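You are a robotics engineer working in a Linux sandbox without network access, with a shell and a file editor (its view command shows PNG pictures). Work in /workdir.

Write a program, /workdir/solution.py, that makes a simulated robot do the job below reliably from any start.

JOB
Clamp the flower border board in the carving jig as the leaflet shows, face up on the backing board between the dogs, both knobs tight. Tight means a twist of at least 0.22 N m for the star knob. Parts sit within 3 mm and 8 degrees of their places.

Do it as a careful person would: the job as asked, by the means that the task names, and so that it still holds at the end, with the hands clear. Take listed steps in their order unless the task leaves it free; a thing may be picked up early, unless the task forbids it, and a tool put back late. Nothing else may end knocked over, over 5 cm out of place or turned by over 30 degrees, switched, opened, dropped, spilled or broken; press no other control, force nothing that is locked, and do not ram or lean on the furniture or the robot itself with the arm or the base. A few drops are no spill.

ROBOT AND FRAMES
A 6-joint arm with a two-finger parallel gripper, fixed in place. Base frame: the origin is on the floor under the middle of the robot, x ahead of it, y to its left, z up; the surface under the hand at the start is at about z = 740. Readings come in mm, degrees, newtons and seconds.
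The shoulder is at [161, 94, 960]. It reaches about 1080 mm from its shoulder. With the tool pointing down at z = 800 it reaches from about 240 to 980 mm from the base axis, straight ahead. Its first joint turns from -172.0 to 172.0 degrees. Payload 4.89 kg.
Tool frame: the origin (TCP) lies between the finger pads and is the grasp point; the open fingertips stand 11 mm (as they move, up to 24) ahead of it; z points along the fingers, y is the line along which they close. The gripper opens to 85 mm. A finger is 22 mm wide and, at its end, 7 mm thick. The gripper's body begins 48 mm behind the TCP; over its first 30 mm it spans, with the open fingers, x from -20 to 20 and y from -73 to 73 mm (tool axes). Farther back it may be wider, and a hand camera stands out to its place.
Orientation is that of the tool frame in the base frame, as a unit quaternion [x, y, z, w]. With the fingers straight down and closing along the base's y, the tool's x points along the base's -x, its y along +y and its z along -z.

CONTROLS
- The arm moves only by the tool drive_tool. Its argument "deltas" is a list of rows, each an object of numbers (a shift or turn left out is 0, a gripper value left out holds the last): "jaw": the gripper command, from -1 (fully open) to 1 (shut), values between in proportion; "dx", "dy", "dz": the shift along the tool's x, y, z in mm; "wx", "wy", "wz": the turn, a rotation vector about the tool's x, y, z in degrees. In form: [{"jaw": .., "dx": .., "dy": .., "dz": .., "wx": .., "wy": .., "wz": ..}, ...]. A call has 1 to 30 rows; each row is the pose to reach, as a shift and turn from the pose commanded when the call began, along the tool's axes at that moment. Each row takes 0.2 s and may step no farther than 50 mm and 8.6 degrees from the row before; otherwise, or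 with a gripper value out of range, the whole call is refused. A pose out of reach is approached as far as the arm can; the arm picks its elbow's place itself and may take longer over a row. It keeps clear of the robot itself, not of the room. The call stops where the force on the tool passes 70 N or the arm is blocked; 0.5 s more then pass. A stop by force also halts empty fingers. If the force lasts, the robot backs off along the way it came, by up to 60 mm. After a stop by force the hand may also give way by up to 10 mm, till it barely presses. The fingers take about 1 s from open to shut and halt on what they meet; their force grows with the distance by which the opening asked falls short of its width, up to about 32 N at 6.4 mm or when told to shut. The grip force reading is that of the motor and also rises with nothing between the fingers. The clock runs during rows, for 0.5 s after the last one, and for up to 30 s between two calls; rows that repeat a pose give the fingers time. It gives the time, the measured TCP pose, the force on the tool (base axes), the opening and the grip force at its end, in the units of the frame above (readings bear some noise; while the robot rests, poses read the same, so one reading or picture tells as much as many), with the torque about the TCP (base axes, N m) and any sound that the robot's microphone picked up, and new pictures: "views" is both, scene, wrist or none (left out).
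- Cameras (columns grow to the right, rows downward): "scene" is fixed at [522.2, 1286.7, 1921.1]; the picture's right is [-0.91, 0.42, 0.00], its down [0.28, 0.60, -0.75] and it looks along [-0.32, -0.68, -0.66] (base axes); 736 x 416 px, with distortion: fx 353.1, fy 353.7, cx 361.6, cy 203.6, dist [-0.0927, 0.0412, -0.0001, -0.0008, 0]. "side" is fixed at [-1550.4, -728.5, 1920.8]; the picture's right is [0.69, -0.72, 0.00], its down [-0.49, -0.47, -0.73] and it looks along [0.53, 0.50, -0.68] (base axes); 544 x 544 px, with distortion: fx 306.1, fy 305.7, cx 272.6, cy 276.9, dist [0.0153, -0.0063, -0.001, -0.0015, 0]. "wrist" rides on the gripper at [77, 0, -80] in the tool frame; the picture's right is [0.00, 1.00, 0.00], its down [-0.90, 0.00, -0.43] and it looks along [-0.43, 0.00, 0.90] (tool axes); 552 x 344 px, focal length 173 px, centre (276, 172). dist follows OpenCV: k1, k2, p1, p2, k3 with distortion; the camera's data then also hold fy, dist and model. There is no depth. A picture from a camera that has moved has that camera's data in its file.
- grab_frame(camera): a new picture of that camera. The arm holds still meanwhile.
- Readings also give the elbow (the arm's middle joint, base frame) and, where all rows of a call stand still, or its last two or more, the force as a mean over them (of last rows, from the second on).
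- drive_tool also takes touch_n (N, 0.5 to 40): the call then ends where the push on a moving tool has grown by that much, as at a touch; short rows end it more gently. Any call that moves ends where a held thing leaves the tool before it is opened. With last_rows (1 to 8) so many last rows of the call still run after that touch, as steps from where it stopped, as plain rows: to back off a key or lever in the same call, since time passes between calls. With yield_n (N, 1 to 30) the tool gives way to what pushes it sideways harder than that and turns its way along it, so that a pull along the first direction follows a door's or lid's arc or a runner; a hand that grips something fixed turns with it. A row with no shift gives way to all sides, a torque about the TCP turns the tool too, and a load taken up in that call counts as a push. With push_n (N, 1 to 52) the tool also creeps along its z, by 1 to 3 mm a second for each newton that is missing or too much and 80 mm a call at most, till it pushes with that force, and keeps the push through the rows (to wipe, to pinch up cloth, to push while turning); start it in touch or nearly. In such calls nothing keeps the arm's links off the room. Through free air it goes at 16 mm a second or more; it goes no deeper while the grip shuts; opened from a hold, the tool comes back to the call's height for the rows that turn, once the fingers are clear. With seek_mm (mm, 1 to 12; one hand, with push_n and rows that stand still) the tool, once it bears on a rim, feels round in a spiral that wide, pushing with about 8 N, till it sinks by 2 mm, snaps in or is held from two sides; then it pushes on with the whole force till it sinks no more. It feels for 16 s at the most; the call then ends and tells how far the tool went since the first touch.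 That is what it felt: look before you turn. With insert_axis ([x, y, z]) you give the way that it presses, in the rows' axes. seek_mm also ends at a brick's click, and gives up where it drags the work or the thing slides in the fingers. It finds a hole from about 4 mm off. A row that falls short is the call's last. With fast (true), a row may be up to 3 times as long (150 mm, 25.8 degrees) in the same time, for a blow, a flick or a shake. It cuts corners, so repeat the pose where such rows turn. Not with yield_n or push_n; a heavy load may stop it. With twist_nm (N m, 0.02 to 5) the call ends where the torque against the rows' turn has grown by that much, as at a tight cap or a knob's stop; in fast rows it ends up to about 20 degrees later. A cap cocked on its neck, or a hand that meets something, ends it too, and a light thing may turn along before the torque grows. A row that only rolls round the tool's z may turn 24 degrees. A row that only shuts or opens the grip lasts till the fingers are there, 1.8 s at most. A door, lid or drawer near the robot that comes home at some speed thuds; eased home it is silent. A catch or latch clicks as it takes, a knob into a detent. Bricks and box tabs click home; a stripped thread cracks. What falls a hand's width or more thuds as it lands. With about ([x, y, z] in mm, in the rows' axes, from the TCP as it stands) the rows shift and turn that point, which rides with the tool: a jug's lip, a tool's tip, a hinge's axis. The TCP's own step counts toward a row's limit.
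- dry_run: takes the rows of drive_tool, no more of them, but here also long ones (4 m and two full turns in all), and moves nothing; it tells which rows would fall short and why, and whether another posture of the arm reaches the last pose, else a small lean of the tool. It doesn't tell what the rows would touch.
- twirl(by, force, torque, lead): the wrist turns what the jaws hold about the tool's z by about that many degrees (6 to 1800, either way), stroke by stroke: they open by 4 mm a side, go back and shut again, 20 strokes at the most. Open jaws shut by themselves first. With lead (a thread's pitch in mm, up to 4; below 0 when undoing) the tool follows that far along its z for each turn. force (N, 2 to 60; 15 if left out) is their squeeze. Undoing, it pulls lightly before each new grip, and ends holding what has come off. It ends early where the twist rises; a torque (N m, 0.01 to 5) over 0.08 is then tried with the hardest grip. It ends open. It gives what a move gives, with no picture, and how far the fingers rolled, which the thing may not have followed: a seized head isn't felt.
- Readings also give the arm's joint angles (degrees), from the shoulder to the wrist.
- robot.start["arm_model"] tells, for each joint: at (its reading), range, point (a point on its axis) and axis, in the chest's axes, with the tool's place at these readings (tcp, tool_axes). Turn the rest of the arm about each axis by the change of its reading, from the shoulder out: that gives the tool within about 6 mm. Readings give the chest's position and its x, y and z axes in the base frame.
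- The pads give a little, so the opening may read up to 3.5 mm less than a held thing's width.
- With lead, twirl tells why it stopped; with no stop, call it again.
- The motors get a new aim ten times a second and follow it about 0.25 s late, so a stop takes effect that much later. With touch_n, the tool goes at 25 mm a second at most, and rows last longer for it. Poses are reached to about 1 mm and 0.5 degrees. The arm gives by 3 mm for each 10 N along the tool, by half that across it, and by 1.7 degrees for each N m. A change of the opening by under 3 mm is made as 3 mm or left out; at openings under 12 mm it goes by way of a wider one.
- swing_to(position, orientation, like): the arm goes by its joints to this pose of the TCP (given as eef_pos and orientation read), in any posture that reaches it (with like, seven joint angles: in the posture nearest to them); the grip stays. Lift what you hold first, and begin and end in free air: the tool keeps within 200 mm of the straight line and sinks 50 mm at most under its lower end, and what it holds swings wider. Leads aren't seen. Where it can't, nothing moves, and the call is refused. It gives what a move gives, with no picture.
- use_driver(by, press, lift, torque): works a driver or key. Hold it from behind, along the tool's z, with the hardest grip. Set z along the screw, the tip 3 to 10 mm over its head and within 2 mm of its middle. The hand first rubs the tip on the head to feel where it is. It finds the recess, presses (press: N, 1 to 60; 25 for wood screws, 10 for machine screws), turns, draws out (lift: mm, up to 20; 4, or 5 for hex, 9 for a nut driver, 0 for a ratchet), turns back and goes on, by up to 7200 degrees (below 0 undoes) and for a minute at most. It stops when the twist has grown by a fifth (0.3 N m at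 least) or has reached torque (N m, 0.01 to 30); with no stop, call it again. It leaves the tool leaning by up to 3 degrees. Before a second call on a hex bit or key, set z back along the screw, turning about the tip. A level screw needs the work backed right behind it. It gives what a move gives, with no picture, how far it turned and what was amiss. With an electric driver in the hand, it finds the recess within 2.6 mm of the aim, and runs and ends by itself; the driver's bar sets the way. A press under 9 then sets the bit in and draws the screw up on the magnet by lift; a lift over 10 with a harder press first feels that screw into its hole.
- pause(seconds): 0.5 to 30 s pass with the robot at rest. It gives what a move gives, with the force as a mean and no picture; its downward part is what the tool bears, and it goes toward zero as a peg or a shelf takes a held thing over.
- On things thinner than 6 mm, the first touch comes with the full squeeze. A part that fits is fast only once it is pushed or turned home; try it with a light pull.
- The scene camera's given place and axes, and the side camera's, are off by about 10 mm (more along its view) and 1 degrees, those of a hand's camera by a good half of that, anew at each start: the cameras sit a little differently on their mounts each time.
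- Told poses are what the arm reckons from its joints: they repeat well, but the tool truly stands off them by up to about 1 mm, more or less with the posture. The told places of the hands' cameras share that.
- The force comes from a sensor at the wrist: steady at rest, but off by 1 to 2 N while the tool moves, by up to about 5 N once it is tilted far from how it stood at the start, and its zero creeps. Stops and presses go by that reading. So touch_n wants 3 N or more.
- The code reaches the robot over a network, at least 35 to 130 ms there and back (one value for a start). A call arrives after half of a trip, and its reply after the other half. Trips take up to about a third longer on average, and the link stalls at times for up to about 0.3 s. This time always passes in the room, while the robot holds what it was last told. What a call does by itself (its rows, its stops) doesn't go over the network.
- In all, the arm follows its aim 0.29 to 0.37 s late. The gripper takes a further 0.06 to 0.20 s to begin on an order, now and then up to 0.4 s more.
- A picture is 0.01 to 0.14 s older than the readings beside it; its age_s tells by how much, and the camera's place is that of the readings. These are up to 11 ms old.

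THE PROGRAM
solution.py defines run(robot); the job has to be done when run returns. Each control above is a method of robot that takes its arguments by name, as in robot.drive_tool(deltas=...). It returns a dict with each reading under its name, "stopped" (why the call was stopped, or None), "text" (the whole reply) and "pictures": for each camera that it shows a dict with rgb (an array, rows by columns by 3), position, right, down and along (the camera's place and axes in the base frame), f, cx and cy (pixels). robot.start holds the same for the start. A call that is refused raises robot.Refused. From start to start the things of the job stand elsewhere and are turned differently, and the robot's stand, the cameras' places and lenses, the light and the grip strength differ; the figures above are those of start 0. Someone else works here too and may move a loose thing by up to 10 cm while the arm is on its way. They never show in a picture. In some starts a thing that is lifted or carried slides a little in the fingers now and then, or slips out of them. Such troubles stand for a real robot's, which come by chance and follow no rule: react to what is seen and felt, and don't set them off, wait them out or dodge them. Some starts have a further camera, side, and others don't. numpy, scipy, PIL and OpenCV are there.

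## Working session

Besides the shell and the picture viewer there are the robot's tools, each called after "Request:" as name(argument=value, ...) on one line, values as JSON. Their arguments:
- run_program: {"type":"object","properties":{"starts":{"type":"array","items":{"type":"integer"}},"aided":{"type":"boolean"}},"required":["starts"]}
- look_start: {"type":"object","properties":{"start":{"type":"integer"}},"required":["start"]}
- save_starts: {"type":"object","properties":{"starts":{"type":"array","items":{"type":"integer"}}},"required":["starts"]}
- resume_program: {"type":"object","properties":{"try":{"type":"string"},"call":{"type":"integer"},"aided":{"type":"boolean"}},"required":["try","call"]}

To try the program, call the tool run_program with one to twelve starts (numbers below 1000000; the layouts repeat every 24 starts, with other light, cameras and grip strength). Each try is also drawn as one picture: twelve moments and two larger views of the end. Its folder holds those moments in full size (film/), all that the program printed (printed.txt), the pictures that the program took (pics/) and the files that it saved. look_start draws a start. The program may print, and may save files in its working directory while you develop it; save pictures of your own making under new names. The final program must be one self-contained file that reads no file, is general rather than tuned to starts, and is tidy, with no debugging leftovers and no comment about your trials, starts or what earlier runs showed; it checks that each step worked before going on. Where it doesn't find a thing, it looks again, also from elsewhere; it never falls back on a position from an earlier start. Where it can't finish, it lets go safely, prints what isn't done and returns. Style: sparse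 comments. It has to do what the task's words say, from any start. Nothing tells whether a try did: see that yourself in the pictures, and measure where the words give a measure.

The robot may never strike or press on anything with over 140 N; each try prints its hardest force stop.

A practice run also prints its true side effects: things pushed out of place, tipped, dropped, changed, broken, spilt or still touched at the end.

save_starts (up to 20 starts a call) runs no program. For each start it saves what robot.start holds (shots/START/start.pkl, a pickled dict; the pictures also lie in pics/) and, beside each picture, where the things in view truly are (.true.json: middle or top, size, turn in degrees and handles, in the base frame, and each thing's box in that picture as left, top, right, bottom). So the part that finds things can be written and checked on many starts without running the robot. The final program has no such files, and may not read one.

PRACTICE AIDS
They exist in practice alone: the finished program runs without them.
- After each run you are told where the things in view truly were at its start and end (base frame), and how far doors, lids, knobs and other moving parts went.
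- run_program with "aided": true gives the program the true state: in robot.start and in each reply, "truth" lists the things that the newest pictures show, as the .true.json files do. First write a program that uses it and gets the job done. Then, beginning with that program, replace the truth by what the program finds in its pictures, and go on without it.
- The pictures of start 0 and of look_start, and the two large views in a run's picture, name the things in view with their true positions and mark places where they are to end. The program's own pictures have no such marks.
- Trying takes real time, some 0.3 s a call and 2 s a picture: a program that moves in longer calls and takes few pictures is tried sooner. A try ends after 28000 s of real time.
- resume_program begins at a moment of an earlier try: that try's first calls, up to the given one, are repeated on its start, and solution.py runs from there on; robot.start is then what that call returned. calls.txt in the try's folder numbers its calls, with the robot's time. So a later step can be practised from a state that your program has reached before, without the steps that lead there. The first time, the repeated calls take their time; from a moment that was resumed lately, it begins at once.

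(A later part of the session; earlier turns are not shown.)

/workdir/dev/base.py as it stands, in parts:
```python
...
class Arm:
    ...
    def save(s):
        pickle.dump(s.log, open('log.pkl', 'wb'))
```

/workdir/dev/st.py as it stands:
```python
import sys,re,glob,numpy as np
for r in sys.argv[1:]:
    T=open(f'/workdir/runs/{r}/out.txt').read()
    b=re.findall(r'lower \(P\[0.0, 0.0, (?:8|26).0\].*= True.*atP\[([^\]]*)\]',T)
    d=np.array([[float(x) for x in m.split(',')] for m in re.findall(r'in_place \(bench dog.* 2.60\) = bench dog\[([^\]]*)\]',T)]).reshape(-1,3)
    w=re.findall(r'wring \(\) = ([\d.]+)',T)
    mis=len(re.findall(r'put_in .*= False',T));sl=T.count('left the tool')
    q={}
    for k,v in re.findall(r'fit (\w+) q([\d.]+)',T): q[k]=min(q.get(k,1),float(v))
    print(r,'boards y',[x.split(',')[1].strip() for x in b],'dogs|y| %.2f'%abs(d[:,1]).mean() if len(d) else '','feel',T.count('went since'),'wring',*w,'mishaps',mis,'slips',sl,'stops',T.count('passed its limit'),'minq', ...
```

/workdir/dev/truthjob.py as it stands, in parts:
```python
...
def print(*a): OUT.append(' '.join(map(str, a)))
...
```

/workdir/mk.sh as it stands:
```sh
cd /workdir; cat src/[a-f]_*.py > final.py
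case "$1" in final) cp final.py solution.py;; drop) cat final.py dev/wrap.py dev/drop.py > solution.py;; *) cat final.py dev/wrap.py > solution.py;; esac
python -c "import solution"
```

Request:
run_program(starts=[107,112,113,114,115,116,117,118,119,120], aided=true)

```text
start 107: the program ran to its end; ended at 926 s after 440 calls; force stops 0; side effects: none; picture: runs/040_start107/film.png
truly, at the start (base frame, mm): pale backing board middle [756.0, -21.0, 748.0], turned -124.0 degrees; flower border board middle [564.0, -199.0, 750.0], turned -133.0 degrees; bench dog middle [870.0, -25.0, 771.0], turned 45.0 degrees; bench dog middle [909.0, -63.0, 771.0], turned 45.0 degrees; bench dog middle [947.0, -101.0, 771.0], turned 45.0 degrees; bench dog middle [985.0, -140.0, 771.0], turned 45.0 degrees; clamp bar middle [796.0, -447.0, 748.0], turned -123.0 degrees; clamp bar middle [923.0, -288.0, 748.0], turned 30.0 degrees; star knob middle [628.0, -360.0, 751.0], turned -128.0 degrees; star knob middle [680.0, -470.0, 751.0], turned -112.0 degrees
truly, at the end (base frame, mm): pale backing board middle [768.0, -229.0, 774.0], turned -135.0 degrees; flower border board middle [767.0, -230.0, 792.0], turned -135.0 degrees; bench dog middle [783.0, -154.0, 771.0], turned 46.0 degrees; bench dog middle [691.0, -246.0, 771.0], turned 45.0 degrees; bench dog middle [750.0, -304.0, 771.0], turned 45.0 degrees; bench dog middle [842.0, -213.0, 771.0], turned 46.0 degrees; clamp bar middle [683.0, -313.0, 810.0], turned -135.0 degrees; clamp bar middle [850.0, -146.0, 810.0], turned 45.0 degrees; star knob middle [850.0, -146.0, 829.0], turned -174.0 degrees; star knob middle [683.0, -313.0, 829.0], turned -167.0 degrees; short petal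 middle [445.0, -650.0, 748.0], turned -143.0 degrees; long petal middle [491.0, -696.0, 748.0], turned 57.0 degrees; short petal middle [537.0, -742.0, 748.0], turned -124.0 degrees; carving jig leaflet middle [976.0, -481.0, 873.0], turned -135.0 degrees; long petal middle [385.0, -710.0, 748.0], turned -137.0 degrees
The flower border board is clamped and both knobs are tight.

start 112: the program ran to its end; ended at 856 s after 378 calls; force stops 0; side effects: none; picture: runs/040_start112/film.png
truly, at the start (base frame, mm): pale backing board middle [699.0, -36.0, 748.0], turned 48.0 degrees; flower border board middle [516.0, -258.0, 750.0], turned -137.0 degrees; bench dog middle [835.0, -60.0, 771.0], turned 45.0 degrees; bench dog middle [873.0, -98.0, 771.0], turned 45.0 degrees; bench dog middle [911.0, -136.0, 771.0], turned 45.0 degrees; bench dog middle [950.0, -175.0, 771.0], turned 45.0 degrees; clamp bar middle [520.0, -367.0, 748.0], turned -135.0 degrees; clamp bar middle [452.0, -472.0, 748.0], turned 104.0 degrees; star knob middle [552.0, -433.0, 751.0], turned 25.0 degrees; star knob middle [616.0, -504.0, 751.0], turned -174.0 degrees
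truly, at the end (base frame, mm): pale backing board middle [732.0, -265.0, 774.0], turned 45.0 degrees; flower border board middle [732.0, -265.0, 792.0], turned -135.0 degrees; bench dog middle [748.0, -190.0, 771.0], turned 46.0 degrees; bench dog middle [656.0, -281.0, 771.0], turned 44.0 degrees; bench dog middle [714.0, -340.0, 771.0], turned 44.0 degrees; bench dog middle [806.0, -248.0, 771.0], turned 46.0 degrees; clamp bar middle [815.0, -181.0, 810.0], turned -135.0 degrees; clamp bar middle [648.0, -349.0, 810.0], turned 45.0 degrees; star knob middle [815.0, -181.0, 829.0], turned 10.0 degrees; star knob middle [648.0, -348.0, 829.0], turned 132.0 degrees; short petal middle [409.0, -685.0, 748.0], turned -143.0 degrees; long petal middle [455.0, -731.0, 748.0], turned 57.0 degrees; short petal middle [501.0, -777.0, 748.0], turned -124.0 degrees; long petal middle [349.0, -745.0, 748.0], turned -137.0 degrees; carving jig leaflet middle [950.0, -499.0, 873.0], turned -149.0 degrees
The flower border board is clamped and both knobs are tight.

start 113: the program ran to its end; ended at 832 s after 396 calls; force stops 0; side effects: none; picture: runs/040_start113/film.png
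truly, at the start (base frame, mm): pale backing board middle [694.0, 20.0, 748.0], turned -123.0 degrees; flower border board middle [530.0, -217.0, 750.0], turned -131.0 degrees; bench dog middle [835.0, 10.0, 771.0], turned 45.0 degrees; bench dog middle [873.0, -28.0, 771.0], turned 45.0 degrees; bench dog middle [911.0, -66.0, 771.0], turned 45.0 degrees; bench dog middle [950.0, -104.0, 771.0], turned 45.0 degrees; clamp bar middle [473.0, -403.0, 748.0], turned -44.0 degrees; clamp bar middle [819.0, -313.0, 748.0], turned -154.0 degrees; star knob middle [573.0, -328.0, 751.0], turned 28.0 degrees; star knob middle [643.0, -365.0, 751.0], turned 65.0 degrees
truly, at the end (base frame, mm): pale backing board middle [732.0, -193.0, 774.0], turned -135.0 degrees; flower border board middle [731.0, -194.0, 792.0], turned -135.0 degrees; bench dog middle [748.0, -119.0, 771.0], turned 44.0 degrees; bench dog middle [656.0, -211.0, 771.0], turned 45.0 degrees; bench dog middle [714.0, -269.0, 771.0], turned 45.0 degrees; bench dog middle [806.0, -177.0, 771.0], turned 45.0 degrees; clamp bar middle [647.0, -278.0, 810.0], turned 45.0 degrees; clamp bar middle [815.0, -111.0, 810.0], turned -135.0 degrees; star knob middle [648.0, -277.0, 829.0], turned 11.0 degrees; star knob middle [815.0, -111.0, 829.0], turned 15.0 degrees; short petal middle [409.0, -615.0, 748.0], turned -143.0 degrees; long petal middle [455.0, -661.0, 748.0], turned 57.0 degrees; short petal middle [501.0, -707.0, 748.0], turned -124.0 degrees; long petal middle [349.0, -675.0, 748.0], turned -137.0 degrees
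The flower border board is clamped and both knobs are tight.

start 114: the program ran to its end; ended at 837 s after 396 calls; force stops 0; side effects: none; picture: runs/040_start114/film.png
truly, at the start (base frame, mm): pale backing board middle [604.0, 76.0, 748.0], turned -139.0 degrees; flower border board middle [450.0, -121.0, 750.0], turned -112.0 degrees; bench dog middle [764.0, 81.0, 771.0], turned 45.0 degrees; bench dog middle [803.0, 43.0, 771.0], turned 45.0 degrees; bench dog middle [841.0, 5.0, 771.0], turned 45.0 degrees; bench dog middle [879.0, -33.0, 771.0], turned 45.0 degrees; clamp bar middle [398.0, -406.0, 748.0], turned -83.0 degrees; clamp bar middle [354.0, -266.0, 748.0], turned -101.0 degrees; star knob middle [556.0, -360.0, 751.0], turned 23.0 degrees; star knob middle [637.0, -331.0, 751.0], turned 174.0 degrees
truly, at the end (base frame, mm): pale backing board middle [660.0, -123.0, 774.0], turned -135.0 degrees; flower border board middle [660.0, -124.0, 792.0], turned -135.0 degrees; bench dog middle [677.0, -48.0, 771.0], turned 45.0 degrees; bench dog middle [585.0, -140.0, 771.0], turned 45.0 degrees; bench dog middle [643.0, -198.0, 771.0], turned 46.0 degrees; bench dog middle [735.0, -107.0, 771.0], turned 45.0 degrees; clamp bar middle [577.0, -206.0, 810.0], turned -135.0 degrees; clamp bar middle [743.0, -39.0, 810.0], turned -135.0 degrees; star knob middle [577.0, -206.0, 829.0], turned 0.0 degrees; star knob middle [744.0, -40.0, 829.0], turned 132.0 degrees; short petal middle [339.0, -544.0, 748.0], turned -143.0 degrees; long petal middle [385.0, -590.0, 748.0], turned 57.0 degrees; carving jig leaflet middle [851.0, -348.0, 873.0], turned -142.0 degrees; short petal middle [431.0, -636.0, 748.0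], turned -124.0 degrees; long petal middle [279.0, -604.0, 748.0], turned -137.0 degrees
The flower border board is clamped and both knobs are tight.

start 115: the program ran to its end; ended at 827 s after 387 calls; force stops 0; side effects: none; picture: runs/040_start115/film.png
truly, at the start (base frame, mm): pale backing board middle [507.0, 446.0, 748.0], turned -96.0 degrees; flower border board middle [512.0, 177.0, 750.0], turned -84.0 degrees; bench dog middle [583.0, 548.0, 771.0], turned 90.0 degrees; bench dog middle [637.0, 548.0, 771.0], turned 90.0 degrees; bench dog middle [691.0, 548.0, 771.0], turned 90.0 degrees; bench dog middle [745.0, 548.0, 771.0], turned 90.0 degrees; clamp bar middle [734.0, 76.0, 748.0], turned 131.0 degrees; clamp bar middle [582.0, -21.0, 748.0], turned 164.0 degrees; star knob middle [647.0, 149.0, 751.0], turned 88.0 degrees; star knob middle [810.0, 136.0, 751.0], turned -96.0 degrees; short petal middle [724.0, -195.0, 748.0], turned -98.0 degrees; long petal middle [789.0, -195.0, 748.0], turned 102.0 degrees; long petal middle [724.0, -280.0, 748.0], turned -92.0 degrees; short petal middle [854.0, -195.0, 748.0], turned -79.0 degrees; short petal middle [789.0, -280.0, 748.0], turned 95.0 degrees
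truly, at the end (base frame, mm): pale backing board middle [654.0, 329.0, 774.0], turned -90.0 degrees; flower border board middle [654.0, 330.0, 792.0], turned -90.0 degrees; bench dog middle [613.0, 395.0, 771.0], turned 90.0 degrees; bench dog middle [613.0, 265.0, 771.0], turned 91.0 degrees; bench dog middle [695.0, 265.0, 771.0], turned 90.0 degrees; bench dog middle [695.0, 395.0, 771.0], turned 90.0 degrees; clamp bar middle [654.0, 448.0, 810.0], turned 90.0 degrees; clamp bar middle [655.0, 213.0, 810.0], turned 90.0 degrees; star knob middle [654.0, 448.0, 829.0], turned 61.0 degrees; star knob middle [654.0, 212.0, 829.0], turned -119.0 degrees; short petal middle [724.0, -195.0, 748.0], turned -98.0 degrees; long petal middle [789.0, -195.0, 748.0], turned 102.0 degrees; carving jig leaflet middle [971.0, 249.0, 873.0], turned -91.0 degrees; short petal middle [854.0, -195.0, 748.0], turned -79.0 degrees; long petal middle [724.0, -280.0, 748.0], turned -92.0 degrees
The flower border board is clamped and both knobs are tight.

start 116: the program ran to its end; ended at 834 s after 399 calls; force stops 0; side effects: none; picture: runs/040_start116/film.png
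truly, at the start (base frame, mm): pale backing board middle [697.0, 45.0, 748.0], turned -133.0 degrees; flower border board middle [493.0, -137.0, 750.0], turned -135.0 degrees; bench dog middle [800.0, 46.0, 771.0], turned 45.0 degrees; bench dog middle [838.0, 8.0, 771.0], turned 45.0 degrees; bench dog middle [876.0, -30.0, 771.0], turned 45.0 degrees; bench dog middle [914.0, -69.0, 771.0], turned 45.0 degrees; clamp bar middle [482.0, -368.0, 748.0], turned -167.0 degrees; clamp bar middle [762.0, -300.0, 748.0], turned 60.0 degrees; star knob middle [709.0, -351.0, 751.0], turned 72.0 degrees; star knob middle [600.0, -355.0, 751.0], turned -107.0 degrees
truly, at the end (base frame, mm): pale backing board middle [697.0, -159.0, 774.0], turned -135.0 degrees; flower border board middle [696.0, -160.0, 792.0], turned -135.0 degrees; bench dog middle [713.0, -83.0, 771.0], turned 45.0 degrees; bench dog middle [620.0, -175.0, 771.0], turned 46.0 degrees; bench dog middle [679.0, -233.0, 771.0], turned 45.0 degrees; bench dog middle [771.0, -142.0, 771.0], turned 45.0 degrees; clamp bar middle [612.0, -242.0, 810.0], turned -135.0 degrees; clamp bar middle [780.0, -75.0, 810.0], turned 45.0 degrees; star knob middle [779.0, -75.0, 829.0], turned 11.0 degrees; star knob middle [612.0, -242.0, 829.0], turned -169.0 degrees; short petal middle [374.0, -579.0, 748.0], turned -143.0 degrees; long petal middle [420.0, -625.0, 748.0], turned 57.0 degrees; short petal middle [466.0, -671.0, 748.0], turned -124.0 degrees; carving jig leaflet middle [914.0, -372.0, 873.0], turned -131.0 degrees; long petal middle [314.0, -639.0, 748.0], turned -137.0 degrees
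The flower border board is clamped and both knobs are tight.

start 117: the program ran to its end; ended at 821 s after 353 calls; force stops 0; side effects: none; picture: runs/040_start117/film.png
truly, at the start (base frame, mm): pale backing board middle [647.0, -33.0, 748.0], turned -135.0 degrees; flower border board middle [480.0, -208.0, 750.0], turned -149.0 degrees; bench dog middle [800.0, -25.0, 771.0], turned 45.0 degrees; bench dog middle [838.0, -63.0, 771.0], turned 45.0 degrees; bench dog middle [876.0, -101.0, 771.0], turned 45.0 degrees; bench dog middle [914.0, -139.0, 771.0], turned 45.0 degrees; clamp bar middle [564.0, -537.0, 748.0], turned 58.0 degrees; clamp bar middle [732.0, -397.0, 748.0], turned -14.0 degrees; star knob middle [525.0, -398.0, 751.0], turned 133.0 degrees; star knob middle [604.0, -462.0, 751.0], turned 102.0 degrees
truly, at the end (base frame, mm): pale backing board middle [696.0, -229.0, 774.0], turned -135.0 degrees; flower border board middle [696.0, -229.0, 792.0], turned -135.0 degrees; bench dog middle [712.0, -154.0, 771.0], turned 45.0 degrees; bench dog middle [620.0, -246.0, 771.0], turned 46.0 degrees; bench dog middle [679.0, -304.0, 771.0], turned 45.0 degrees; bench dog middle [771.0, -212.0, 771.0], turned 44.0 degrees; clamp bar middle [612.0, -313.0, 810.0], turned 45.0 degrees; clamp bar middle [780.0, -145.0, 810.0], turned 45.0 degrees; star knob middle [779.0, -146.0, 829.0], turned 83.0 degrees; star knob middle [612.0, -313.0, 829.0], turned 84.0 degrees; short petal middle [374.0, -650.0, 748.0], turned -143.0 degrees; long petal middle [420.0, -696.0, 748.0], turned 57.0 degrees; short petal middle [466.0, -742.0, 748.0], turned -124.0 degrees; long petal middle [314.0, -710.0, 748.0], turned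 -137.0 degrees; carving jig leaflet middle [903.0, -514.0, 873.0], turned -126.0 degrees
The flower border board is clamped and both knobs are tight.

start 118: the program ran to its end; ended at 907 s after 458 calls; force stops 0; side effects: none; picture: runs/040_start118/film.png
truly, at the start (base frame, mm): pale backing board middle [653.0, -11.0, 748.0], turned -141.0 degrees; flower border board middle [499.0, -207.0, 750.0], turned -127.0 degrees; bench dog middle [800.0, -25.0, 771.0], turned 45.0 degrees; bench dog middle [838.0, -63.0, 771.0], turned 45.0 degrees; bench dog middle [876.0, -101.0, 771.0], turned 45.0 degrees; bench dog middle [914.0, -139.0, 771.0], turned 45.0 degrees; clamp bar middle [386.0, -381.0, 748.0], turned -170.0 degrees; clamp bar middle [715.0, -412.0, 748.0], turned -52.0 degrees; star knob middle [482.0, -343.0, 751.0], turned 145.0 degrees; star knob middle [558.0, -362.0, 751.0], turned 40.0 degrees
truly, at the end (base frame, mm): pale backing board middle [695.0, -229.0, 774.0], turned -135.0 degrees; flower border board middle [696.0, -229.0, 792.0], turned -135.0 degrees; bench dog middle [712.0, -154.0, 771.0], turned 45.0 degrees; bench dog middle [620.0, -246.0, 771.0], turned 45.0 degrees; bench dog middle [679.0, -304.0, 771.0], turned 52.0 degrees; bench dog middle [771.0, -212.0, 771.0], turned 46.0 degrees; clamp bar middle [613.0, -312.0, 810.0], turned -135.0 degrees; clamp bar middle [779.0, -147.0, 810.0], turned -135.0 degrees; star knob middle [612.0, -313.0, 829.0], turned 134.0 degrees; star knob middle [779.0, -146.0, 829.0], turned 13.0 degrees; short petal middle [374.0, -650.0, 748.0], turned -143.0 degrees; long petal middle [420.0, -696.0, 748.0], turned 57.0 degrees; short petal middle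 [466.0, -742.0, 748.0], turned -124.0 degrees; long petal middle [314.0, -710.0, 748.0], turned -137.0 degrees
The flower border board is clamped and both knobs are tight.

start 119: the program ran to its end; ended at 812 s after 372 calls; force stops 0; side effects: none; picture: runs/040_start119/film.png
truly, at the start (base frame, mm): pale backing board middle [759.0, -98.0, 748.0], turned 51.0 degrees; flower border board middle [540.0, -317.0, 750.0], turned 49.0 degrees; bench dog middle [870.0, -95.0, 771.0], turned 45.0 degrees; bench dog middle [909.0, -134.0, 771.0], turned 45.0 degrees; bench dog middle [947.0, -172.0, 771.0], turned 45.0 degrees; bench dog middle [985.0, -210.0, 771.0], turned 45.0 degrees; clamp bar middle [566.0, -406.0, 748.0], turned -164.0 degrees; clamp bar middle [719.0, -519.0, 748.0], turned -152.0 degrees; star knob middle [653.0, -479.0, 751.0], turned 61.0 degrees; star knob middle [577.0, -508.0, 751.0], turned 27.0 degrees
truly, at the end (base frame, mm): pale backing board middle [767.0, -300.0, 774.0], turned 45.0 degrees; flower border board middle [767.0, -300.0, 792.0], turned -135.0 degrees; bench dog middle [783.0, -225.0, 771.0], turned 45.0 degrees; bench dog middle [691.0, -317.0, 771.0], turned 45.0 degrees; bench dog middle [750.0, -375.0, 771.0], turned 45.0 degrees; bench dog middle [841.0, -283.0, 771.0], turned 45.0 degrees; clamp bar middle [683.0, -384.0, 810.0], turned -135.0 degrees; clamp bar middle [850.0, -216.0, 810.0], turned -135.0 degrees; star knob middle [850.0, -216.0, 829.0], turned 14.0 degrees; star knob middle [683.0, -383.0, 829.0], turned 11.0 degrees; short petal middle [445.0, -721.0, 748.0], turned -143.0 degrees; long petal middle [491.0, -767.0, 748.0], turned 57.0 degrees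; short petal middle [537.0, -812.0, 748.0], turned -124.0 degrees; long petal middle [385.0, -781.0, 748.0], turned -137.0 degrees
The flower border board is clamped and both knobs are tight.

start 120: the program ran to its end; ended at 866 s after 398 calls; force stops 0; side effects: none; picture: runs/040_start120/film.png
truly, at the start (base frame, mm): pale backing board middle [709.0, -13.0, 748.0], turned -138.0 degrees; flower border board middle [526.0, -169.0, 750.0], turned -128.0 degrees; bench dog middle [870.0, 46.0, 771.0], turned 45.0 degrees; bench dog middle [909.0, 8.0, 771.0], turned 45.0 degrees; bench dog middle [947.0, -31.0, 771.0], turned 45.0 degrees; bench dog middle [985.0, -69.0, 771.0], turned 45.0 degrees; clamp bar middle [656.0, -409.0, 748.0], turned 165.0 degrees; clamp bar middle [492.0, -393.0, 748.0], turned 51.0 degrees; star knob middle [568.0, -277.0, 751.0], turned 140.0 degrees; star knob middle [785.0, -336.0, 751.0], turned 80.0 degrees
truly, at the end (base frame, mm): pale backing board middle [766.0, -159.0, 774.0], turned -135.0 degrees; flower border board middle [766.0, -158.0, 792.0], turned -135.0 degrees; bench dog middle [783.0, -83.0, 771.0], turned 45.0 degrees; bench dog middle [691.0, -175.0, 771.0], turned 45.0 degrees; bench dog middle [750.0, -234.0, 771.0], turned 45.0 degrees; bench dog middle [841.0, -142.0, 771.0], turned 47.0 degrees; clamp bar middle [850.0, -76.0, 810.0], turned -135.0 degrees; clamp bar middle [684.0, -243.0, 810.0], turned 45.0 degrees; star knob middle [683.0, -242.0, 829.0], turned 147.0 degrees; star knob middle [850.0, -75.0, 829.0], turned 88.0 degrees; short petal middle [445.0, -579.0, 748.0], turned -143.0 degrees; long petal middle [491.0, -625.0, 748.0], turned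 57.0 degrees; carving jig leaflet middle [953.0, -404.0, 873.0], turned -128.0 degrees; short petal middle [537.0, -671.0, 748.0], turned -124.0 degrees; long petal middle [385.0, -639.0, 748.0], turned -137.0 degrees
The flower border board is clamped and both knobs are tight.
```

```bash
cd /workdir; cp -r src src_bak4; python dev/st.py 040_start{107,112,113,114,115,116,117,118,119,120} | cut -d' ' -f1,6-; grep -h '  line ' runs/040_start*/out.txt | awk '{printf "%s ", $NF}'; echo; python dev/ev.py 040_start{107,118} | grep -v -E 'wring|find_on|tighten|knob'; ls v | head -50 | tr '\n' ' '
```

```text
040_start107 dogs|y| 40.82 feel 3 wring 0.38 0.39 mishaps 1 slips 1 stops 0 minq reach 0.86 check 0.72 in_pl 0.75
040_start112 dogs|y| 41.01 feel 2 wring 0.40 0.38 mishaps 0 slips 0 stops 0 minq reach 0.91 check 0.80 in_pl 0.81
040_start113 dogs|y| 40.97 feel 1 wring 0.37 0.35 mishaps 0 slips 0 stops 0 minq reach 0.85 check 0.69 in_pl 0.67
040_start114 dogs|y| 40.92 feel 2 wring 0.38 0.41 mishaps 0 slips 0 stops 0 minq reach 0.89 check 0.70 in_pl 0.73
040_start115 dogs|y| 40.80 feel 1 wring 0.32 0.30 mishaps 0 slips 0 stops 0 minq reach 0.75 check 0.68 in_pl 0.79
040_start116 dogs|y| 41.13 feel 4 wring 0.39 0.37 mishaps 0 slips 0 stops 0 minq reach 0.82 check 0.70 in_pl 0.73
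040_start117 dogs|y| 40.82 feel 3 wring 0.39 0.40 mishaps 0 slips 0 stops 0 minq reach 0.88 check 0.72 in_pl 0.80
040_start118 dogs|y| 40.95 feel 3 wring 0.36 0.35 mishaps 1 slips 1 stops 0 minq reach 0.90 check 0.72 in_pl 0.74
040_start119 dogs|y| 40.90 feel 2 wring 0.38 0.39 mishaps 0 slips 0 stops 0 minq reach 0.88 check 0.67 in_pl 0.75
040_start120 dogs|y| 40.86 feel 1 wring 0.38 0.35 mishaps 0 slips 0 stops 0 minq reach 0.90 check 0.65 in_pl 0.76
0.25/0.20 -0.24/-0.11 -0.27/-0.03 0.16/0.08 0.03/0.10 0.40/0.27 0.43/0.26 -0.66/-0.12 0.13/0.16 -0.22/0.18 0.80/0.07 -0.24/0.02 -0.07/-0.14 -0.32/-0.13 -0.21/-0.16 0.71/-0.16 0.04/0.09 -0.10/0.15 -0.29/0.03 -0.78/0.14 
== 040_start107
112 t169 L37 lower False w10.0 atP[140,155.2,82.6] tilt0
136 t218 L46 survey
136 t218 L46 choose (back[141.3,152.3,-18]y11t0 G[0,0,14.5]w56/72 P[0,0,8] True)
144 t234 L48 pick True w55.9 tilt-0 q1.00 q1.00
    line -0.71/0.17 0.48/0.18 0.34/0.19 0.17/0.20 0.25/0.20 q0.87
157 t247 L54 lower True w55.9 atP[0.5,-0.6,8.2] tilt-0
359 t672 L98 pick True w34.3 tilt-0 q0.96 q0.94
366 t680 L101 lower True w34.3 atP[-118.4,0.7,70.4] tilt0 q0.95
440 t926 L105 survey

== 040_start118
138 t194 L48 pick False w42.0 tilt0 q1.00 q1.00
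155 t222 L54 survey
155 t222 L54 choose (flow[-123.6,153.4,-16]y8t0 G[0,0,13]w56/72 P[0,0,26] True)
163 t238 L56 pick True w56.1 tilt-0 q1.00 q0.99
    line -0.96/-0.17 -0.06/-0.18 -0.15/-0.17 -0.12/-0.17 0.71/-0.16 q0.93
176 t249 L62 lower True w56.1 atP[-0.4,-0.4,26.3] tilt0
217 t325 L76 lower False w27.9 atP[-117.5,0.1,41.2] tilt1 q0.89
224 t331 L79 lower True w27.9 atP[-118,-0.7,44.8] tilt-0 q0.72
358 t637 L91 pick True w34.5 tilt0 q0.95 q0.94
365 t644 L94 lower True w34.5 atP[-117.9,0.5,70.4] tilt-0 q0.94
458 t907 L98 survey

a.png b.png w0.png w1.png w2.png w3.png 
```

View /workdir/runs/040_start115/film.png

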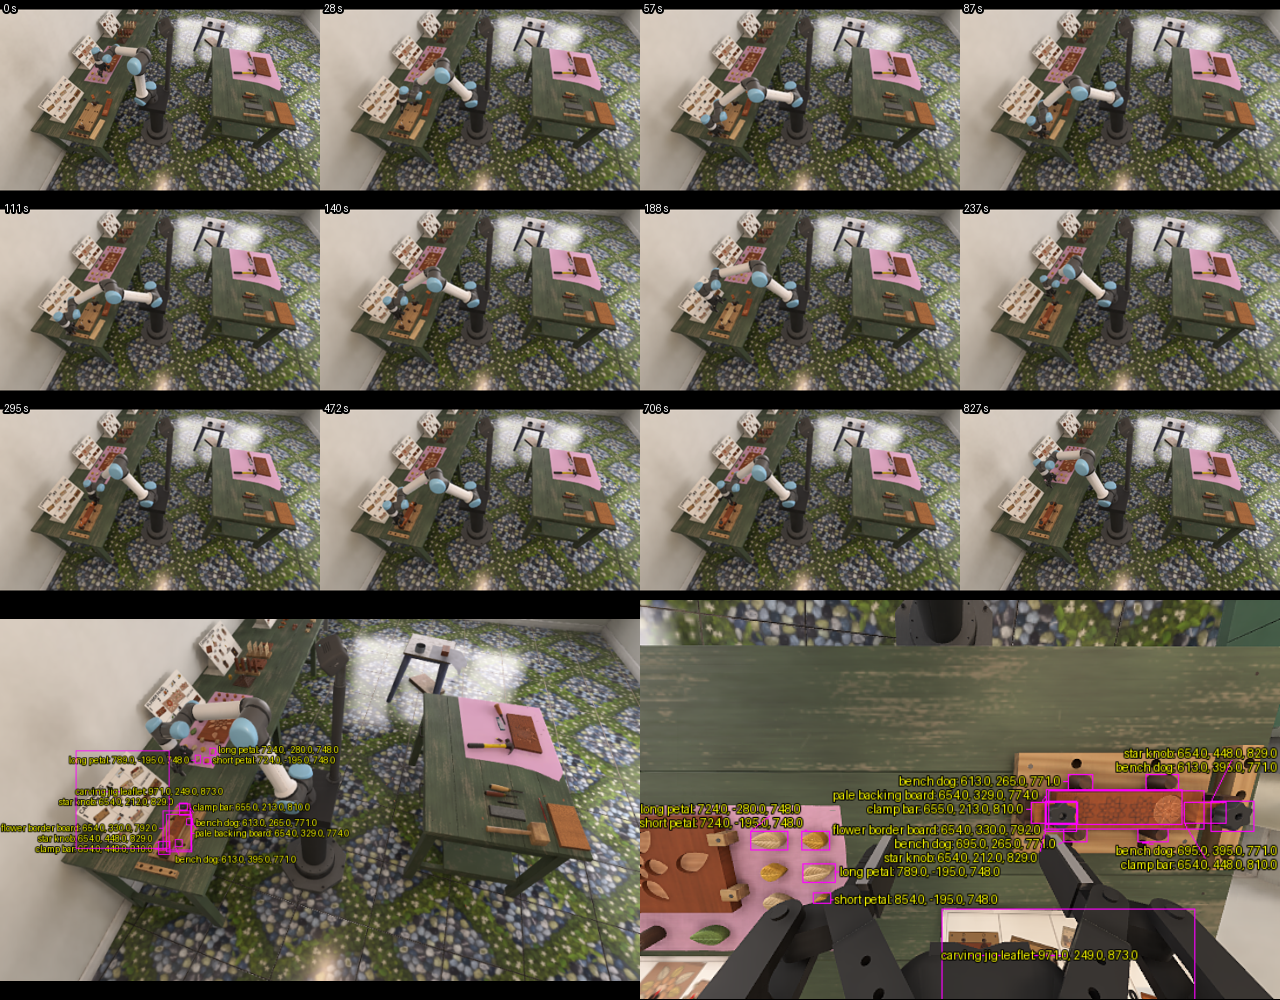

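```bash
cd /workdir && ls -la v pics runs/004_start0 runs/003_start10 | head -50; python -c "
from PIL import Image
import glob
for f in glob.glob('v/*.png'): print(f, Image.open(f).size)"
```

```text
pics:
total 8
drwxr-xr-x  2 agent agent 4096 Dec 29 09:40 .
drwxr-xr-x 13 agent agent 4096 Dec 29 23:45 ..

runs/003_start10:
total 12
drwxr-xr-x  3 agent agent 4096 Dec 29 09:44 .
drwxr-xr-x 96 agent agent 4096 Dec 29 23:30 ..
drwxr-xr-x  2 agent agent 4096 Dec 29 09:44 pics

runs/004_start0:
total 8064
drwxr-xr-x  4 agent agent    4096 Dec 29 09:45 .
drwxr-xr-x 96 agent agent    4096 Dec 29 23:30 ..
-rw-r--r--  1 agent agent     506 Jan  1  1970 calls.txt
drwxr-xr-x  2 agent agent    4096 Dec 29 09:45 film
-rw-r--r--  1 agent agent 1358667 Jan  1  1970 film.png
-rw-r--r--  1 agent agent 6863217 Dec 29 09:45 log.pkl
drwxr-xr-x  2 agent agent    4096 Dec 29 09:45 pics
-rw-r--r--  1 agent agent    6571 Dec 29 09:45 printed.txt
-rw-r--r--  1 agent agent    2478 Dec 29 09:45 solution.py

v:
total 20016
drwxr-xr-x  2 agent agent    4096 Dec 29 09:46 .
drwxr-xr-x 13 agent agent    4096 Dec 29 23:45 ..
-rw-r--r--  1 agent agent 2705342 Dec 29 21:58 a.png
-rw-r--r--  1 agent agent 1721680 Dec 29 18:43 b.png
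-rw-r--r--  1 agent agent 4154929 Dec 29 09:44 w0.png
-rw-r--r--  1 agent agent 3950985 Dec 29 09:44 w1.png
-rw-r--r--  1 agent agent 4096811 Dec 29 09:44 w2.png
-rw-r--r--  1 agent agent 3844173 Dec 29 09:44 w3.png
v/w2.png (1656, 1548)
v/a.png (1656, 1032)
v/w0.png (1656, 1548)
v/w3.png (1656, 1548)
v/w1.png (1656, 1548)
v/b.png (1656, 688)
```

```bash
cd /workdir && cat runs/004_start0/solution.py | head -50; ls runs/004_start0/pics | grep png | tr '\n' ' '; python - <<'E'
from PIL import Image
import glob
fs=sorted(glob.glob('runs/004_start0/pics/*wrist*.png'))
ims=[Image.open(f).convert('RGB').resize((276,172)) for f in fs][:16]
W=Image.new('RGB',(276*4,172*((len(ims)+3)//4)))
for i,m in enumerate(ims): W.paste(m,(276*(i%4),172*(i//4)))
W.save('v/b.png')
E
```

```text
import numpy as np, cv2, pickle, json
from scipy.spatial.transform import Rotation as Rot

def rz(a):
    return Rot.from_euler('z', a, degrees=True).as_matrix()
DOWN = np.diag([-1.0, 1.0, -1.0])

class Arm:
    def __init__(s, robot):
        s.robot = robot; s.r = robot.start; s.log = []
    @property
    def p(s): return np.array(s.r['eef_pos'], float)
    @property
    def R(s): return Rot.from_quat(s.r['orientation']).as_matrix()
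    def move(s, p, R=None, jaw=None, step=40, astep=8, hold=1, **kw):
        p = np.array(p, float)
        while True:
            p0, R0 = s.p, s.R
            R1 = R0 if R is None else R
            d = R0.T @ (p - p0); w = Rot.from_matrix(R0.T @ R1).as_rotvec(degrees=True)
            n = int(max(1, np.ceil(np.linalg.norm(d) / step), np.ceil(np.linalg.norm(w) / astep)))
            m = min(n, 30 - hold)
            fr = [(i + 1) / n for i in range(m)]
            fr += [fr[-1]] * hold
            rows = [dict(zip(('dx', 'dy', 'dz', 'wx', 'wy', 'wz'), [float(x) for x in np.r_[d * f, w * f]])) for f in fr]
            if jaw is not None:
                for r in rows: r['jaw'] = jaw
            s.r = s.robot.drive_tool(deltas=rows, **kw)
            if m == n or s.r['stopped']: return s.r
    def shot(s, name=None):
        r = s.robot.grab_frame(camera='wrist')
        pic = r['pictures']['wrist']
        s.log.append(dict(name=name, pic=pic, p=s.p, R=s.R, truth=r.get('truth'), width=s.r['gripper_width']))
        return pic
    def save(s):
        pickle.dump(s.log, open('log.pkl', 'wb'))

def run(robot):
    a = Arm(robot)
    T = robot.start['truth']
    print(type(T)); print(T)
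    things = T['things'] if isinstance(T, dict) and 'things' in T else T
    dogs = {tuple(t['centre']): t for t in things if t['name'] == 'bench dog'}
    o = np.mean([k for k in dogs], 0); o[2] = 740
    yaw = list(dogs.values())[0]['yaw']
    J = rz(yaw)
    W = lambda x, y, z: o + J @ np.array([x, y, z], float)
    R = J @ rz(-90) @ DOWN
    def tilt(R, t): return R @ Rot.from_euler('y', -t, degrees=True).as_matrix()
    print(a.move(W(-205, 100, 300), R)['text']); a.shot()
000_scene.png 000_side.png 000_wrist.png 002_wrist.png 004_wrist.png 007_wrist.png 009_wrist.png 011_wrist.png 013_wrist.png 016_wrist.png 019_wrist.png 021_wrist.png 024_wrist.png 026_wrist.png 028_wrist.png 
```

View /workdir/v/b.png

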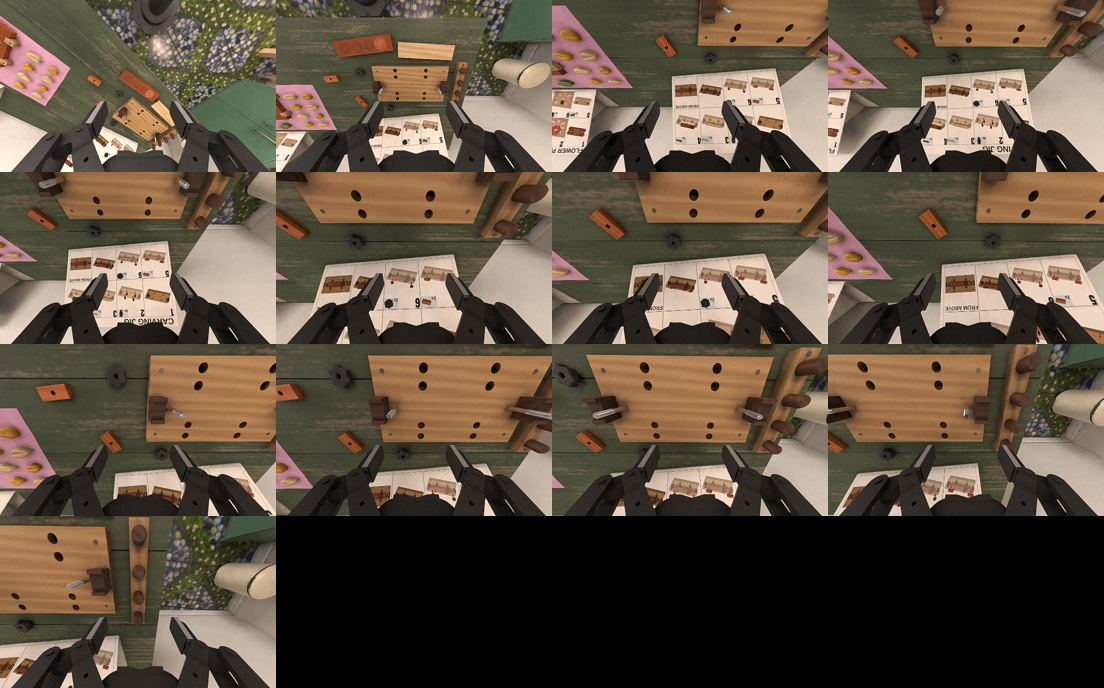

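```bash
cd /workdir && python - <<'E'
from PIL import Image
a=Image.open('runs/004_start0/pics/009_wrist.png').convert('RGB').crop((120,130,360,320)).rotate(180).resize((720,570),Image.LANCZOS)
b=Image.open('runs/004_start0/pics/011_wrist.png').convert('RGB').crop((60,150,400,320)).rotate(180).resize((1020,510),Image.LANCZOS)
c=Image.open('runs/004_start0/pics/004_wrist.png').convert('RGB').crop((220,130,480,335)).rotate(180).resize((723,570),Image.LANCZOS)
W=Image.new('RGB',(1443,1080));W.paste(a,(0,0));W.paste(c,(720,0));W.paste(b,(0,570));W.save('v/b.png')
E
```

```text
(no output)
```

View /workdir/v/b.png

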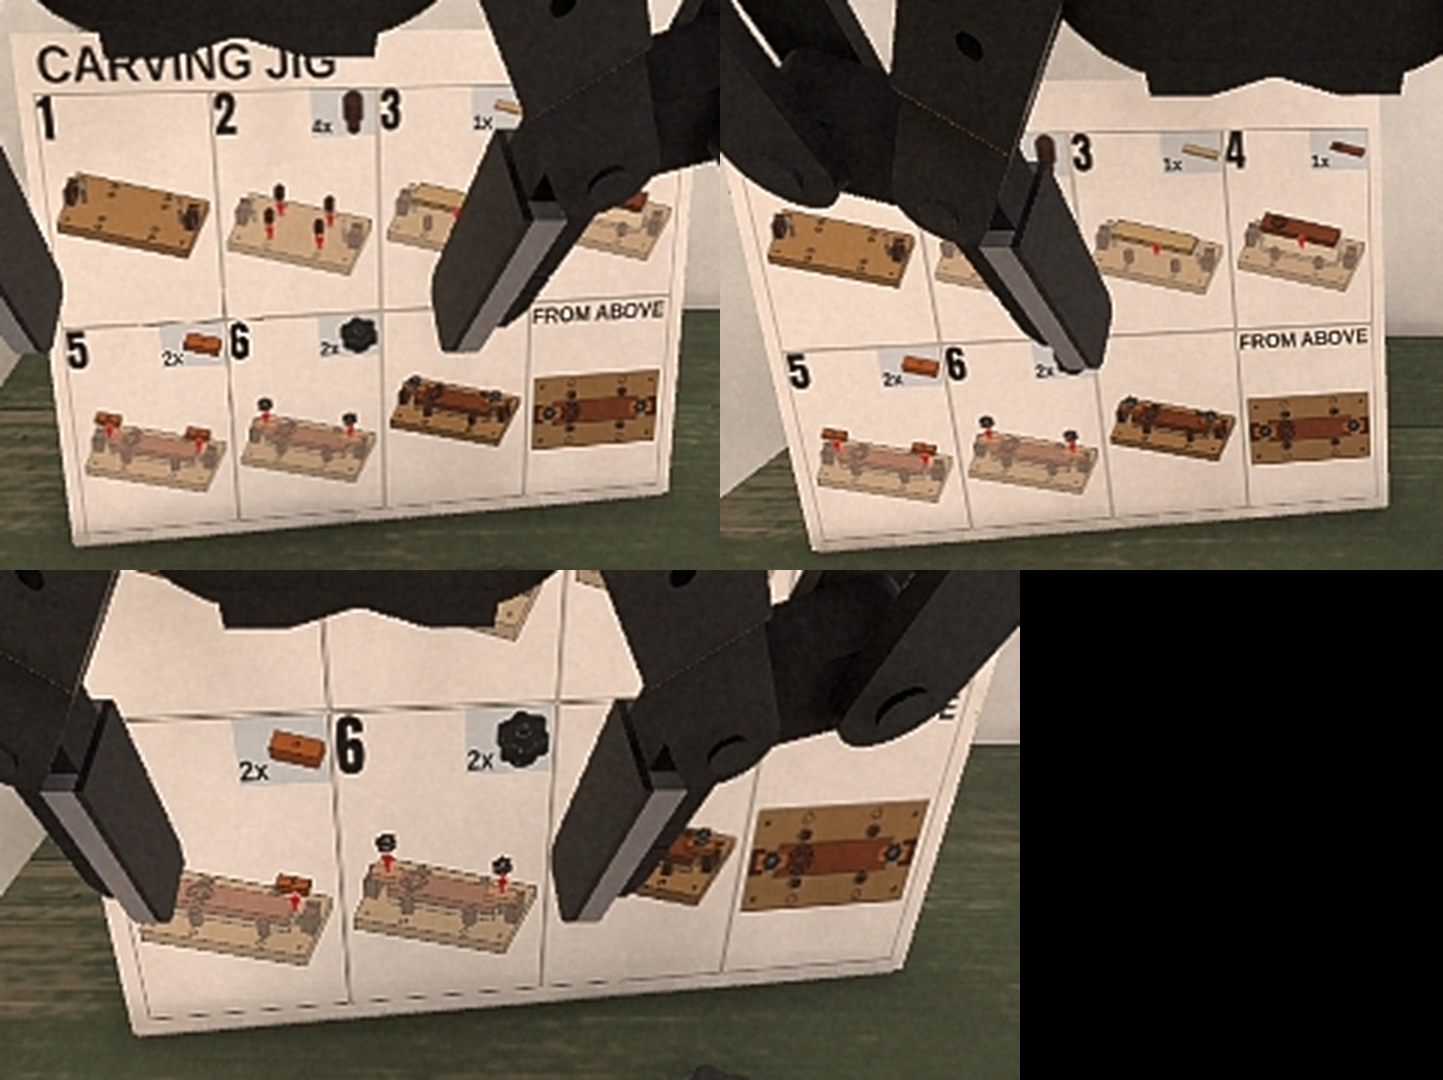

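```bash
cd /workdir && sh mk.sh drop
```

```text
(no output)
```

Request:
run_program(starts=[14,15,16,17,121,122], aided=true)

```text
start 14: the program ran to its end; ended at 1129 s after 560 calls; force stops 0; side effects: none; picture: runs/041_start14/film.png
truly, at the start (base frame, mm): pale backing board middle [678.0, -66.0, 748.0], turned -134.0 degrees; flower border board middle [492.0, -282.0, 750.0], turned -111.0 degrees; bench dog middle [800.0, -96.0, 771.0], turned 45.0 degrees; bench dog middle [838.0, -134.0, 771.0], turned 45.0 degrees; bench dog middle [876.0, -172.0, 771.0], turned 45.0 degrees; bench dog middle [914.0, -210.0, 771.0], turned 45.0 degrees; clamp bar middle [680.0, -524.0, 748.0], turned 169.0 degrees; clamp bar middle [475.0, -526.0, 748.0], turned 91.0 degrees; star knob middle [541.0, -459.0, 751.0], turned 16.0 degrees; star knob middle [627.0, -609.0, 751.0], turned 62.0 degrees
truly, at the end (base frame, mm): pale backing board middle [695.0, -300.0, 774.0], turned -135.0 degrees; flower border board middle [696.0, -300.0, 792.0], turned -135.0 degrees; bench dog middle [712.0, -225.0, 771.0], turned 64.0 degrees; bench dog middle [620.0, -317.0, 771.0], turned 45.0 degrees; bench dog middle [679.0, -375.0, 771.0], turned 45.0 degrees; bench dog middle [771.0, -283.0, 771.0], turned 45.0 degrees; clamp bar middle [779.0, -217.0, 810.0], turned -135.0 degrees; clamp bar middle [612.0, -384.0, 810.0], turned 45.0 degrees; star knob middle [779.0, -217.0, 836.0], turned -75.0 degrees; star knob middle [488.0, -833.0, 751.0], turned -49.0 degrees; short petal middle [465.0, -811.0, 748.0], turned -124.0 degrees; long petal middle [420.0, -767.0, 748.0], turned 57.0 degrees; short petal middle [374.0, -721.0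, 748.0], turned -143.0 degrees; long petal middle [515.0, -865.0, 748.0], turned 46.0 degrees; long petal middle [406.0, -873.0, 748.0], turned 42.0 degrees; short petal middle [360.0, -827.0, 748.0], turned 50.0 degrees
Stopped: a star knob could not be fitted. Not done: star knob.

start 15: the program ran to its end; ended at 906 s after 404 calls; force stops 0; side effects: none; picture: runs/041_start15/film.png
truly, at the start (base frame, mm): pale backing board middle [646.0, -115.0, 748.0], turned -154.0 degrees; flower border board middle [474.0, -318.0, 750.0], turned -138.0 degrees; bench dog middle [800.0, -96.0, 771.0], turned 45.0 degrees; bench dog middle [838.0, -134.0, 771.0], turned 45.0 degrees; bench dog middle [876.0, -172.0, 771.0], turned 45.0 degrees; bench dog middle [914.0, -210.0, 771.0], turned 45.0 degrees; clamp bar middle [768.0, -481.0, 748.0], turned -62.0 degrees; clamp bar middle [568.0, -676.0, 748.0], turned -115.0 degrees; star knob middle [502.0, -482.0, 751.0], turned -27.0 degrees; star knob middle [583.0, -529.0, 751.0], turned 14.0 degrees
truly, at the end (base frame, mm): pale backing board middle [654.0, -117.0, 748.0], turned -135.0 degrees; flower border board middle [474.0, -318.0, 750.0], turned -138.0 degrees; bench dog middle [770.0, -116.0, 752.0], turned -161.0 degrees; bench dog middle [620.0, -317.0, 771.0], turned 57.0 degrees; bench dog middle [713.0, -225.0, 771.0], turned 45.0 degrees; bench dog middle [679.0, -375.0, 771.0], turned -5.0 degrees; clamp bar middle [768.0, -481.0, 748.0], turned -62.0 degrees; clamp bar middle [568.0, -676.0, 748.0], turned -115.0 degrees; star knob middle [502.0, -482.0, 751.0], turned -27.0 degrees; star knob middle [583.0, -529.0, 751.0], turned 14.0 degrees
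Stopped: a bench dog could not be fitted. Not done: bench dog, backing board, flower board, clamp bar, clamp bar, star knob, star knob.

start 16: the program ran to its end; ended at 899 s after 494 calls; force stops 0; side effects: none; picture: runs/041_start16/film.png
truly, at the start (base frame, mm): pale backing board middle [699.0, -36.0, 748.0], turned 48.0 degrees; flower border board middle [516.0, -258.0, 750.0], turned -137.0 degrees; bench dog middle [835.0, -60.0, 771.0], turned 45.0 degrees; bench dog middle [873.0, -98.0, 771.0], turned 45.0 degrees; bench dog middle [911.0, -137.0, 771.0], turned 45.0 degrees; bench dog middle [950.0, -175.0, 771.0], turned 45.0 degrees; clamp bar middle [520.0, -367.0, 748.0], turned -135.0 degrees; clamp bar middle [451.0, -472.0, 748.0], turned 104.0 degrees; star knob middle [552.0, -433.0, 751.0], turned 25.0 degrees; star knob middle [616.0, -504.0, 751.0], turned -174.0 degrees
truly, at the end (base frame, mm): pale backing board middle [731.0, -266.0, 774.0], turned 45.0 degrees; flower border board middle [731.0, -266.0, 792.0], turned -135.0 degrees; bench dog middle [748.0, -190.0, 771.0], turned 45.0 degrees; bench dog middle [656.0, -282.0, 771.0], turned 36.0 degrees; bench dog middle [806.0, -248.0, 771.0], turned -96.0 degrees; bench dog middle [714.0, -340.0, 771.0], turned 35.0 degrees; clamp bar middle [814.0, -182.0, 810.0], turned -135.0 degrees; clamp bar middle [647.0, -348.0, 810.0], turned 45.0 degrees; star knob middle [648.0, -348.0, 836.0], turned -75.0 degrees; star knob middle [815.0, -181.0, 836.0], turned 165.0 degrees; short petal middle [409.0, -685.0, 748.0], turned -143.0 degrees; long petal middle [455.0, -731.0, 748.0], turned 57.0 degrees; long petal middle [349.0, -745.0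, 748.0], turned -137.0 degrees; carving jig leaflet middle [950.0, -499.0, 873.0], turned -149.0 degrees
The flower border board is clamped and both knobs are tight.

start 17: the program ran to its end; ended at 775 s after 455 calls; force stops 0; side effects: none; picture: runs/041_start17/film.png
truly, at the start (base frame, mm): pale backing board middle [694.0, 20.0, 748.0], turned -123.0 degrees; flower border board middle [530.0, -217.0, 750.0], turned -131.0 degrees; bench dog middle [835.0, 10.0, 771.0], turned 45.0 degrees; bench dog middle [873.0, -28.0, 771.0], turned 45.0 degrees; bench dog middle [911.0, -66.0, 771.0], turned 45.0 degrees; bench dog middle [950.0, -104.0, 771.0], turned 45.0 degrees; clamp bar middle [473.0, -403.0, 748.0], turned -44.0 degrees; clamp bar middle [819.0, -313.0, 748.0], turned -154.0 degrees; star knob middle [573.0, -328.0, 751.0], turned 28.0 degrees; star knob middle [643.0, -365.0, 751.0], turned 65.0 degrees
truly, at the end (base frame, mm): pale backing board middle [732.0, -194.0, 774.0], turned -135.0 degrees; flower border board middle [731.0, -194.0, 792.0], turned -134.0 degrees; bench dog middle [748.0, -119.0, 771.0], turned 114.0 degrees; bench dog middle [656.0, -211.0, 771.0], turned -67.0 degrees; bench dog middle [714.0, -269.0, 771.0], turned 44.0 degrees; bench dog middle [806.0, -177.0, 771.0], turned 45.0 degrees; clamp bar middle [648.0, -277.0, 810.0], turned 45.0 degrees; clamp bar middle [815.0, -110.0, 810.0], turned -135.0 degrees; star knob middle [648.0, -277.0, 836.0], turned -135.0 degrees; star knob middle [815.0, -110.0, 836.0], turned 45.0 degrees; short petal middle [409.0, -615.0, 748.0], turned -143.0 degrees; long petal middle [455.0, -661.0, 748.0], turned 57.0 degrees; short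 petal middle [501.0, -707.0, 748.0], turned -124.0 degrees; long petal middle [349.0, -675.0, 748.0], turned -137.0 degrees
The flower border board is clamped and both knobs are tight.

start 121: the program ran to its end; ended at 706 s after 343 calls; force stops 0; side effects: jg dog3 on the floor; picture: runs/041_start121/film.png
truly, at the start (base frame, mm): pale backing board middle [683.0, 35.0, 748.0], turned -133.0 degrees; flower border board middle [457.0, -225.0, 750.0], turned -136.0 degrees; bench dog middle [800.0, 46.0, 771.0], turned 45.0 degrees; bench dog middle [838.0, 8.0, 771.0], turned 45.0 degrees; bench dog middle [876.0, -30.0, 771.0], turned 45.0 degrees; bench dog middle [914.0, -69.0, 771.0], turned 45.0 degrees; clamp bar middle [761.0, -340.0, 748.0], turned 113.0 degrees; clamp bar middle [520.0, -355.0, 748.0], turned 135.0 degrees; star knob middle [600.0, -324.0, 751.0], turned 67.0 degrees; star knob middle [677.0, -436.0, 751.0], turned 57.0 degrees
truly, at the end (base frame, mm): pale backing board middle [683.0, 35.0, 748.0], turned -133.0 degrees; flower border board middle [457.0, -225.0, 750.0], turned -136.0 degrees; bench dog middle [712.0, -83.0, 771.0], turned 35.0 degrees; bench dog middle [620.0, -175.0, 771.0], turned 45.0 degrees; bench dog middle [795.0, -350.0, 12.0], turned 5.0 degrees; bench dog middle [679.0, -233.0, 771.0], turned 45.0 degrees; clamp bar middle [761.0, -340.0, 748.0], turned 113.0 degrees; clamp bar middle [520.0, -355.0, 748.0], turned 135.0 degrees; star knob middle [600.0, -324.0, 751.0], turned 67.0 degrees; star knob middle [677.0, -436.0, 751.0], turned 57.0 degrees; carving jig leaflet middle [905.0, -429.0, 873.0], turned -135.0 degrees; long petal middle [512.0, -717.0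, 748.0], turned 55.0 degrees; short petal middle [466.0, -671.0, 748.0], turned -124.0 degrees; long petal middle [420.0, -625.0, 748.0], turned 57.0 degrees; short petal middle [374.0, -579.0, 748.0], turned -143.0 degrees
Stopped: a bench dog could not be fitted. Not done: bench dog, backing board, flower board, clamp bar, clamp bar, star knob, star knob.

start 122: the program ran to its end; ended at 837 s after 445 calls; force stops 0; side effects: jg knob1 on the floor; picture: runs/041_start122/film.png
truly, at the start (base frame, mm): pale backing board middle [582.0, 53.0, 748.0], turned -140.0 degrees; flower border board middle [435.0, -171.0, 750.0], turned -130.0 degrees; bench dog middle [729.0, 46.0, 771.0], turned 45.0 degrees; bench dog middle [767.0, 8.0, 771.0], turned 45.0 degrees; bench dog middle [805.0, -30.0, 771.0], turned 45.0 degrees; bench dog middle [844.0, -69.0, 771.0], turned 45.0 degrees; clamp bar middle [376.0, -403.0, 748.0], turned 68.0 degrees; clamp bar middle [433.0, -296.0, 748.0], turned -72.0 degrees; star knob middle [523.0, -327.0, 751.0], turned 47.0 degrees; star knob middle [571.0, -392.0, 751.0], turned 68.0 degrees; short petal middle [303.0, -579.0, 748.0], turned -143.0 degrees; long petal middle [243.0, -639.0, 748.0], turned -137.0 degrees; long petal middle [349.0, -625.0, 748.0], turned 57.0 degrees; short petal middle [289.0, -685.0, 748.0], turned 50.0 degrees; short petal middle [395.0, -671.0, 748.0], turned -124.0 degrees
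truly, at the end (base frame, mm): pale backing board middle [625.0, -159.0, 774.0], turned -135.0 degrees; flower border board middle [625.0, -158.0, 792.0], turned -135.0 degrees; bench dog middle [642.0, -83.0, 771.0], turned 45.0 degrees; bench dog middle [550.0, -175.0, 771.0], turned 45.0 degrees; bench dog middle [608.0, -234.0, 771.0], turned 45.0 degrees; bench dog middle [701.0, -141.0, 771.0], turned 45.0 degrees; clamp bar middle [542.0, -242.0, 810.0], turned 46.0 degrees; clamp bar middle [709.0, -76.0, 810.0], turned -133.0 degrees; star knob middle [233.0, -112.0, 15.0], turned 55.0 degrees; star knob middle [709.0, -75.0, 836.0], turned 46.0 degrees
Stopped: a star knob could not be fitted. Not done: star knob.
```

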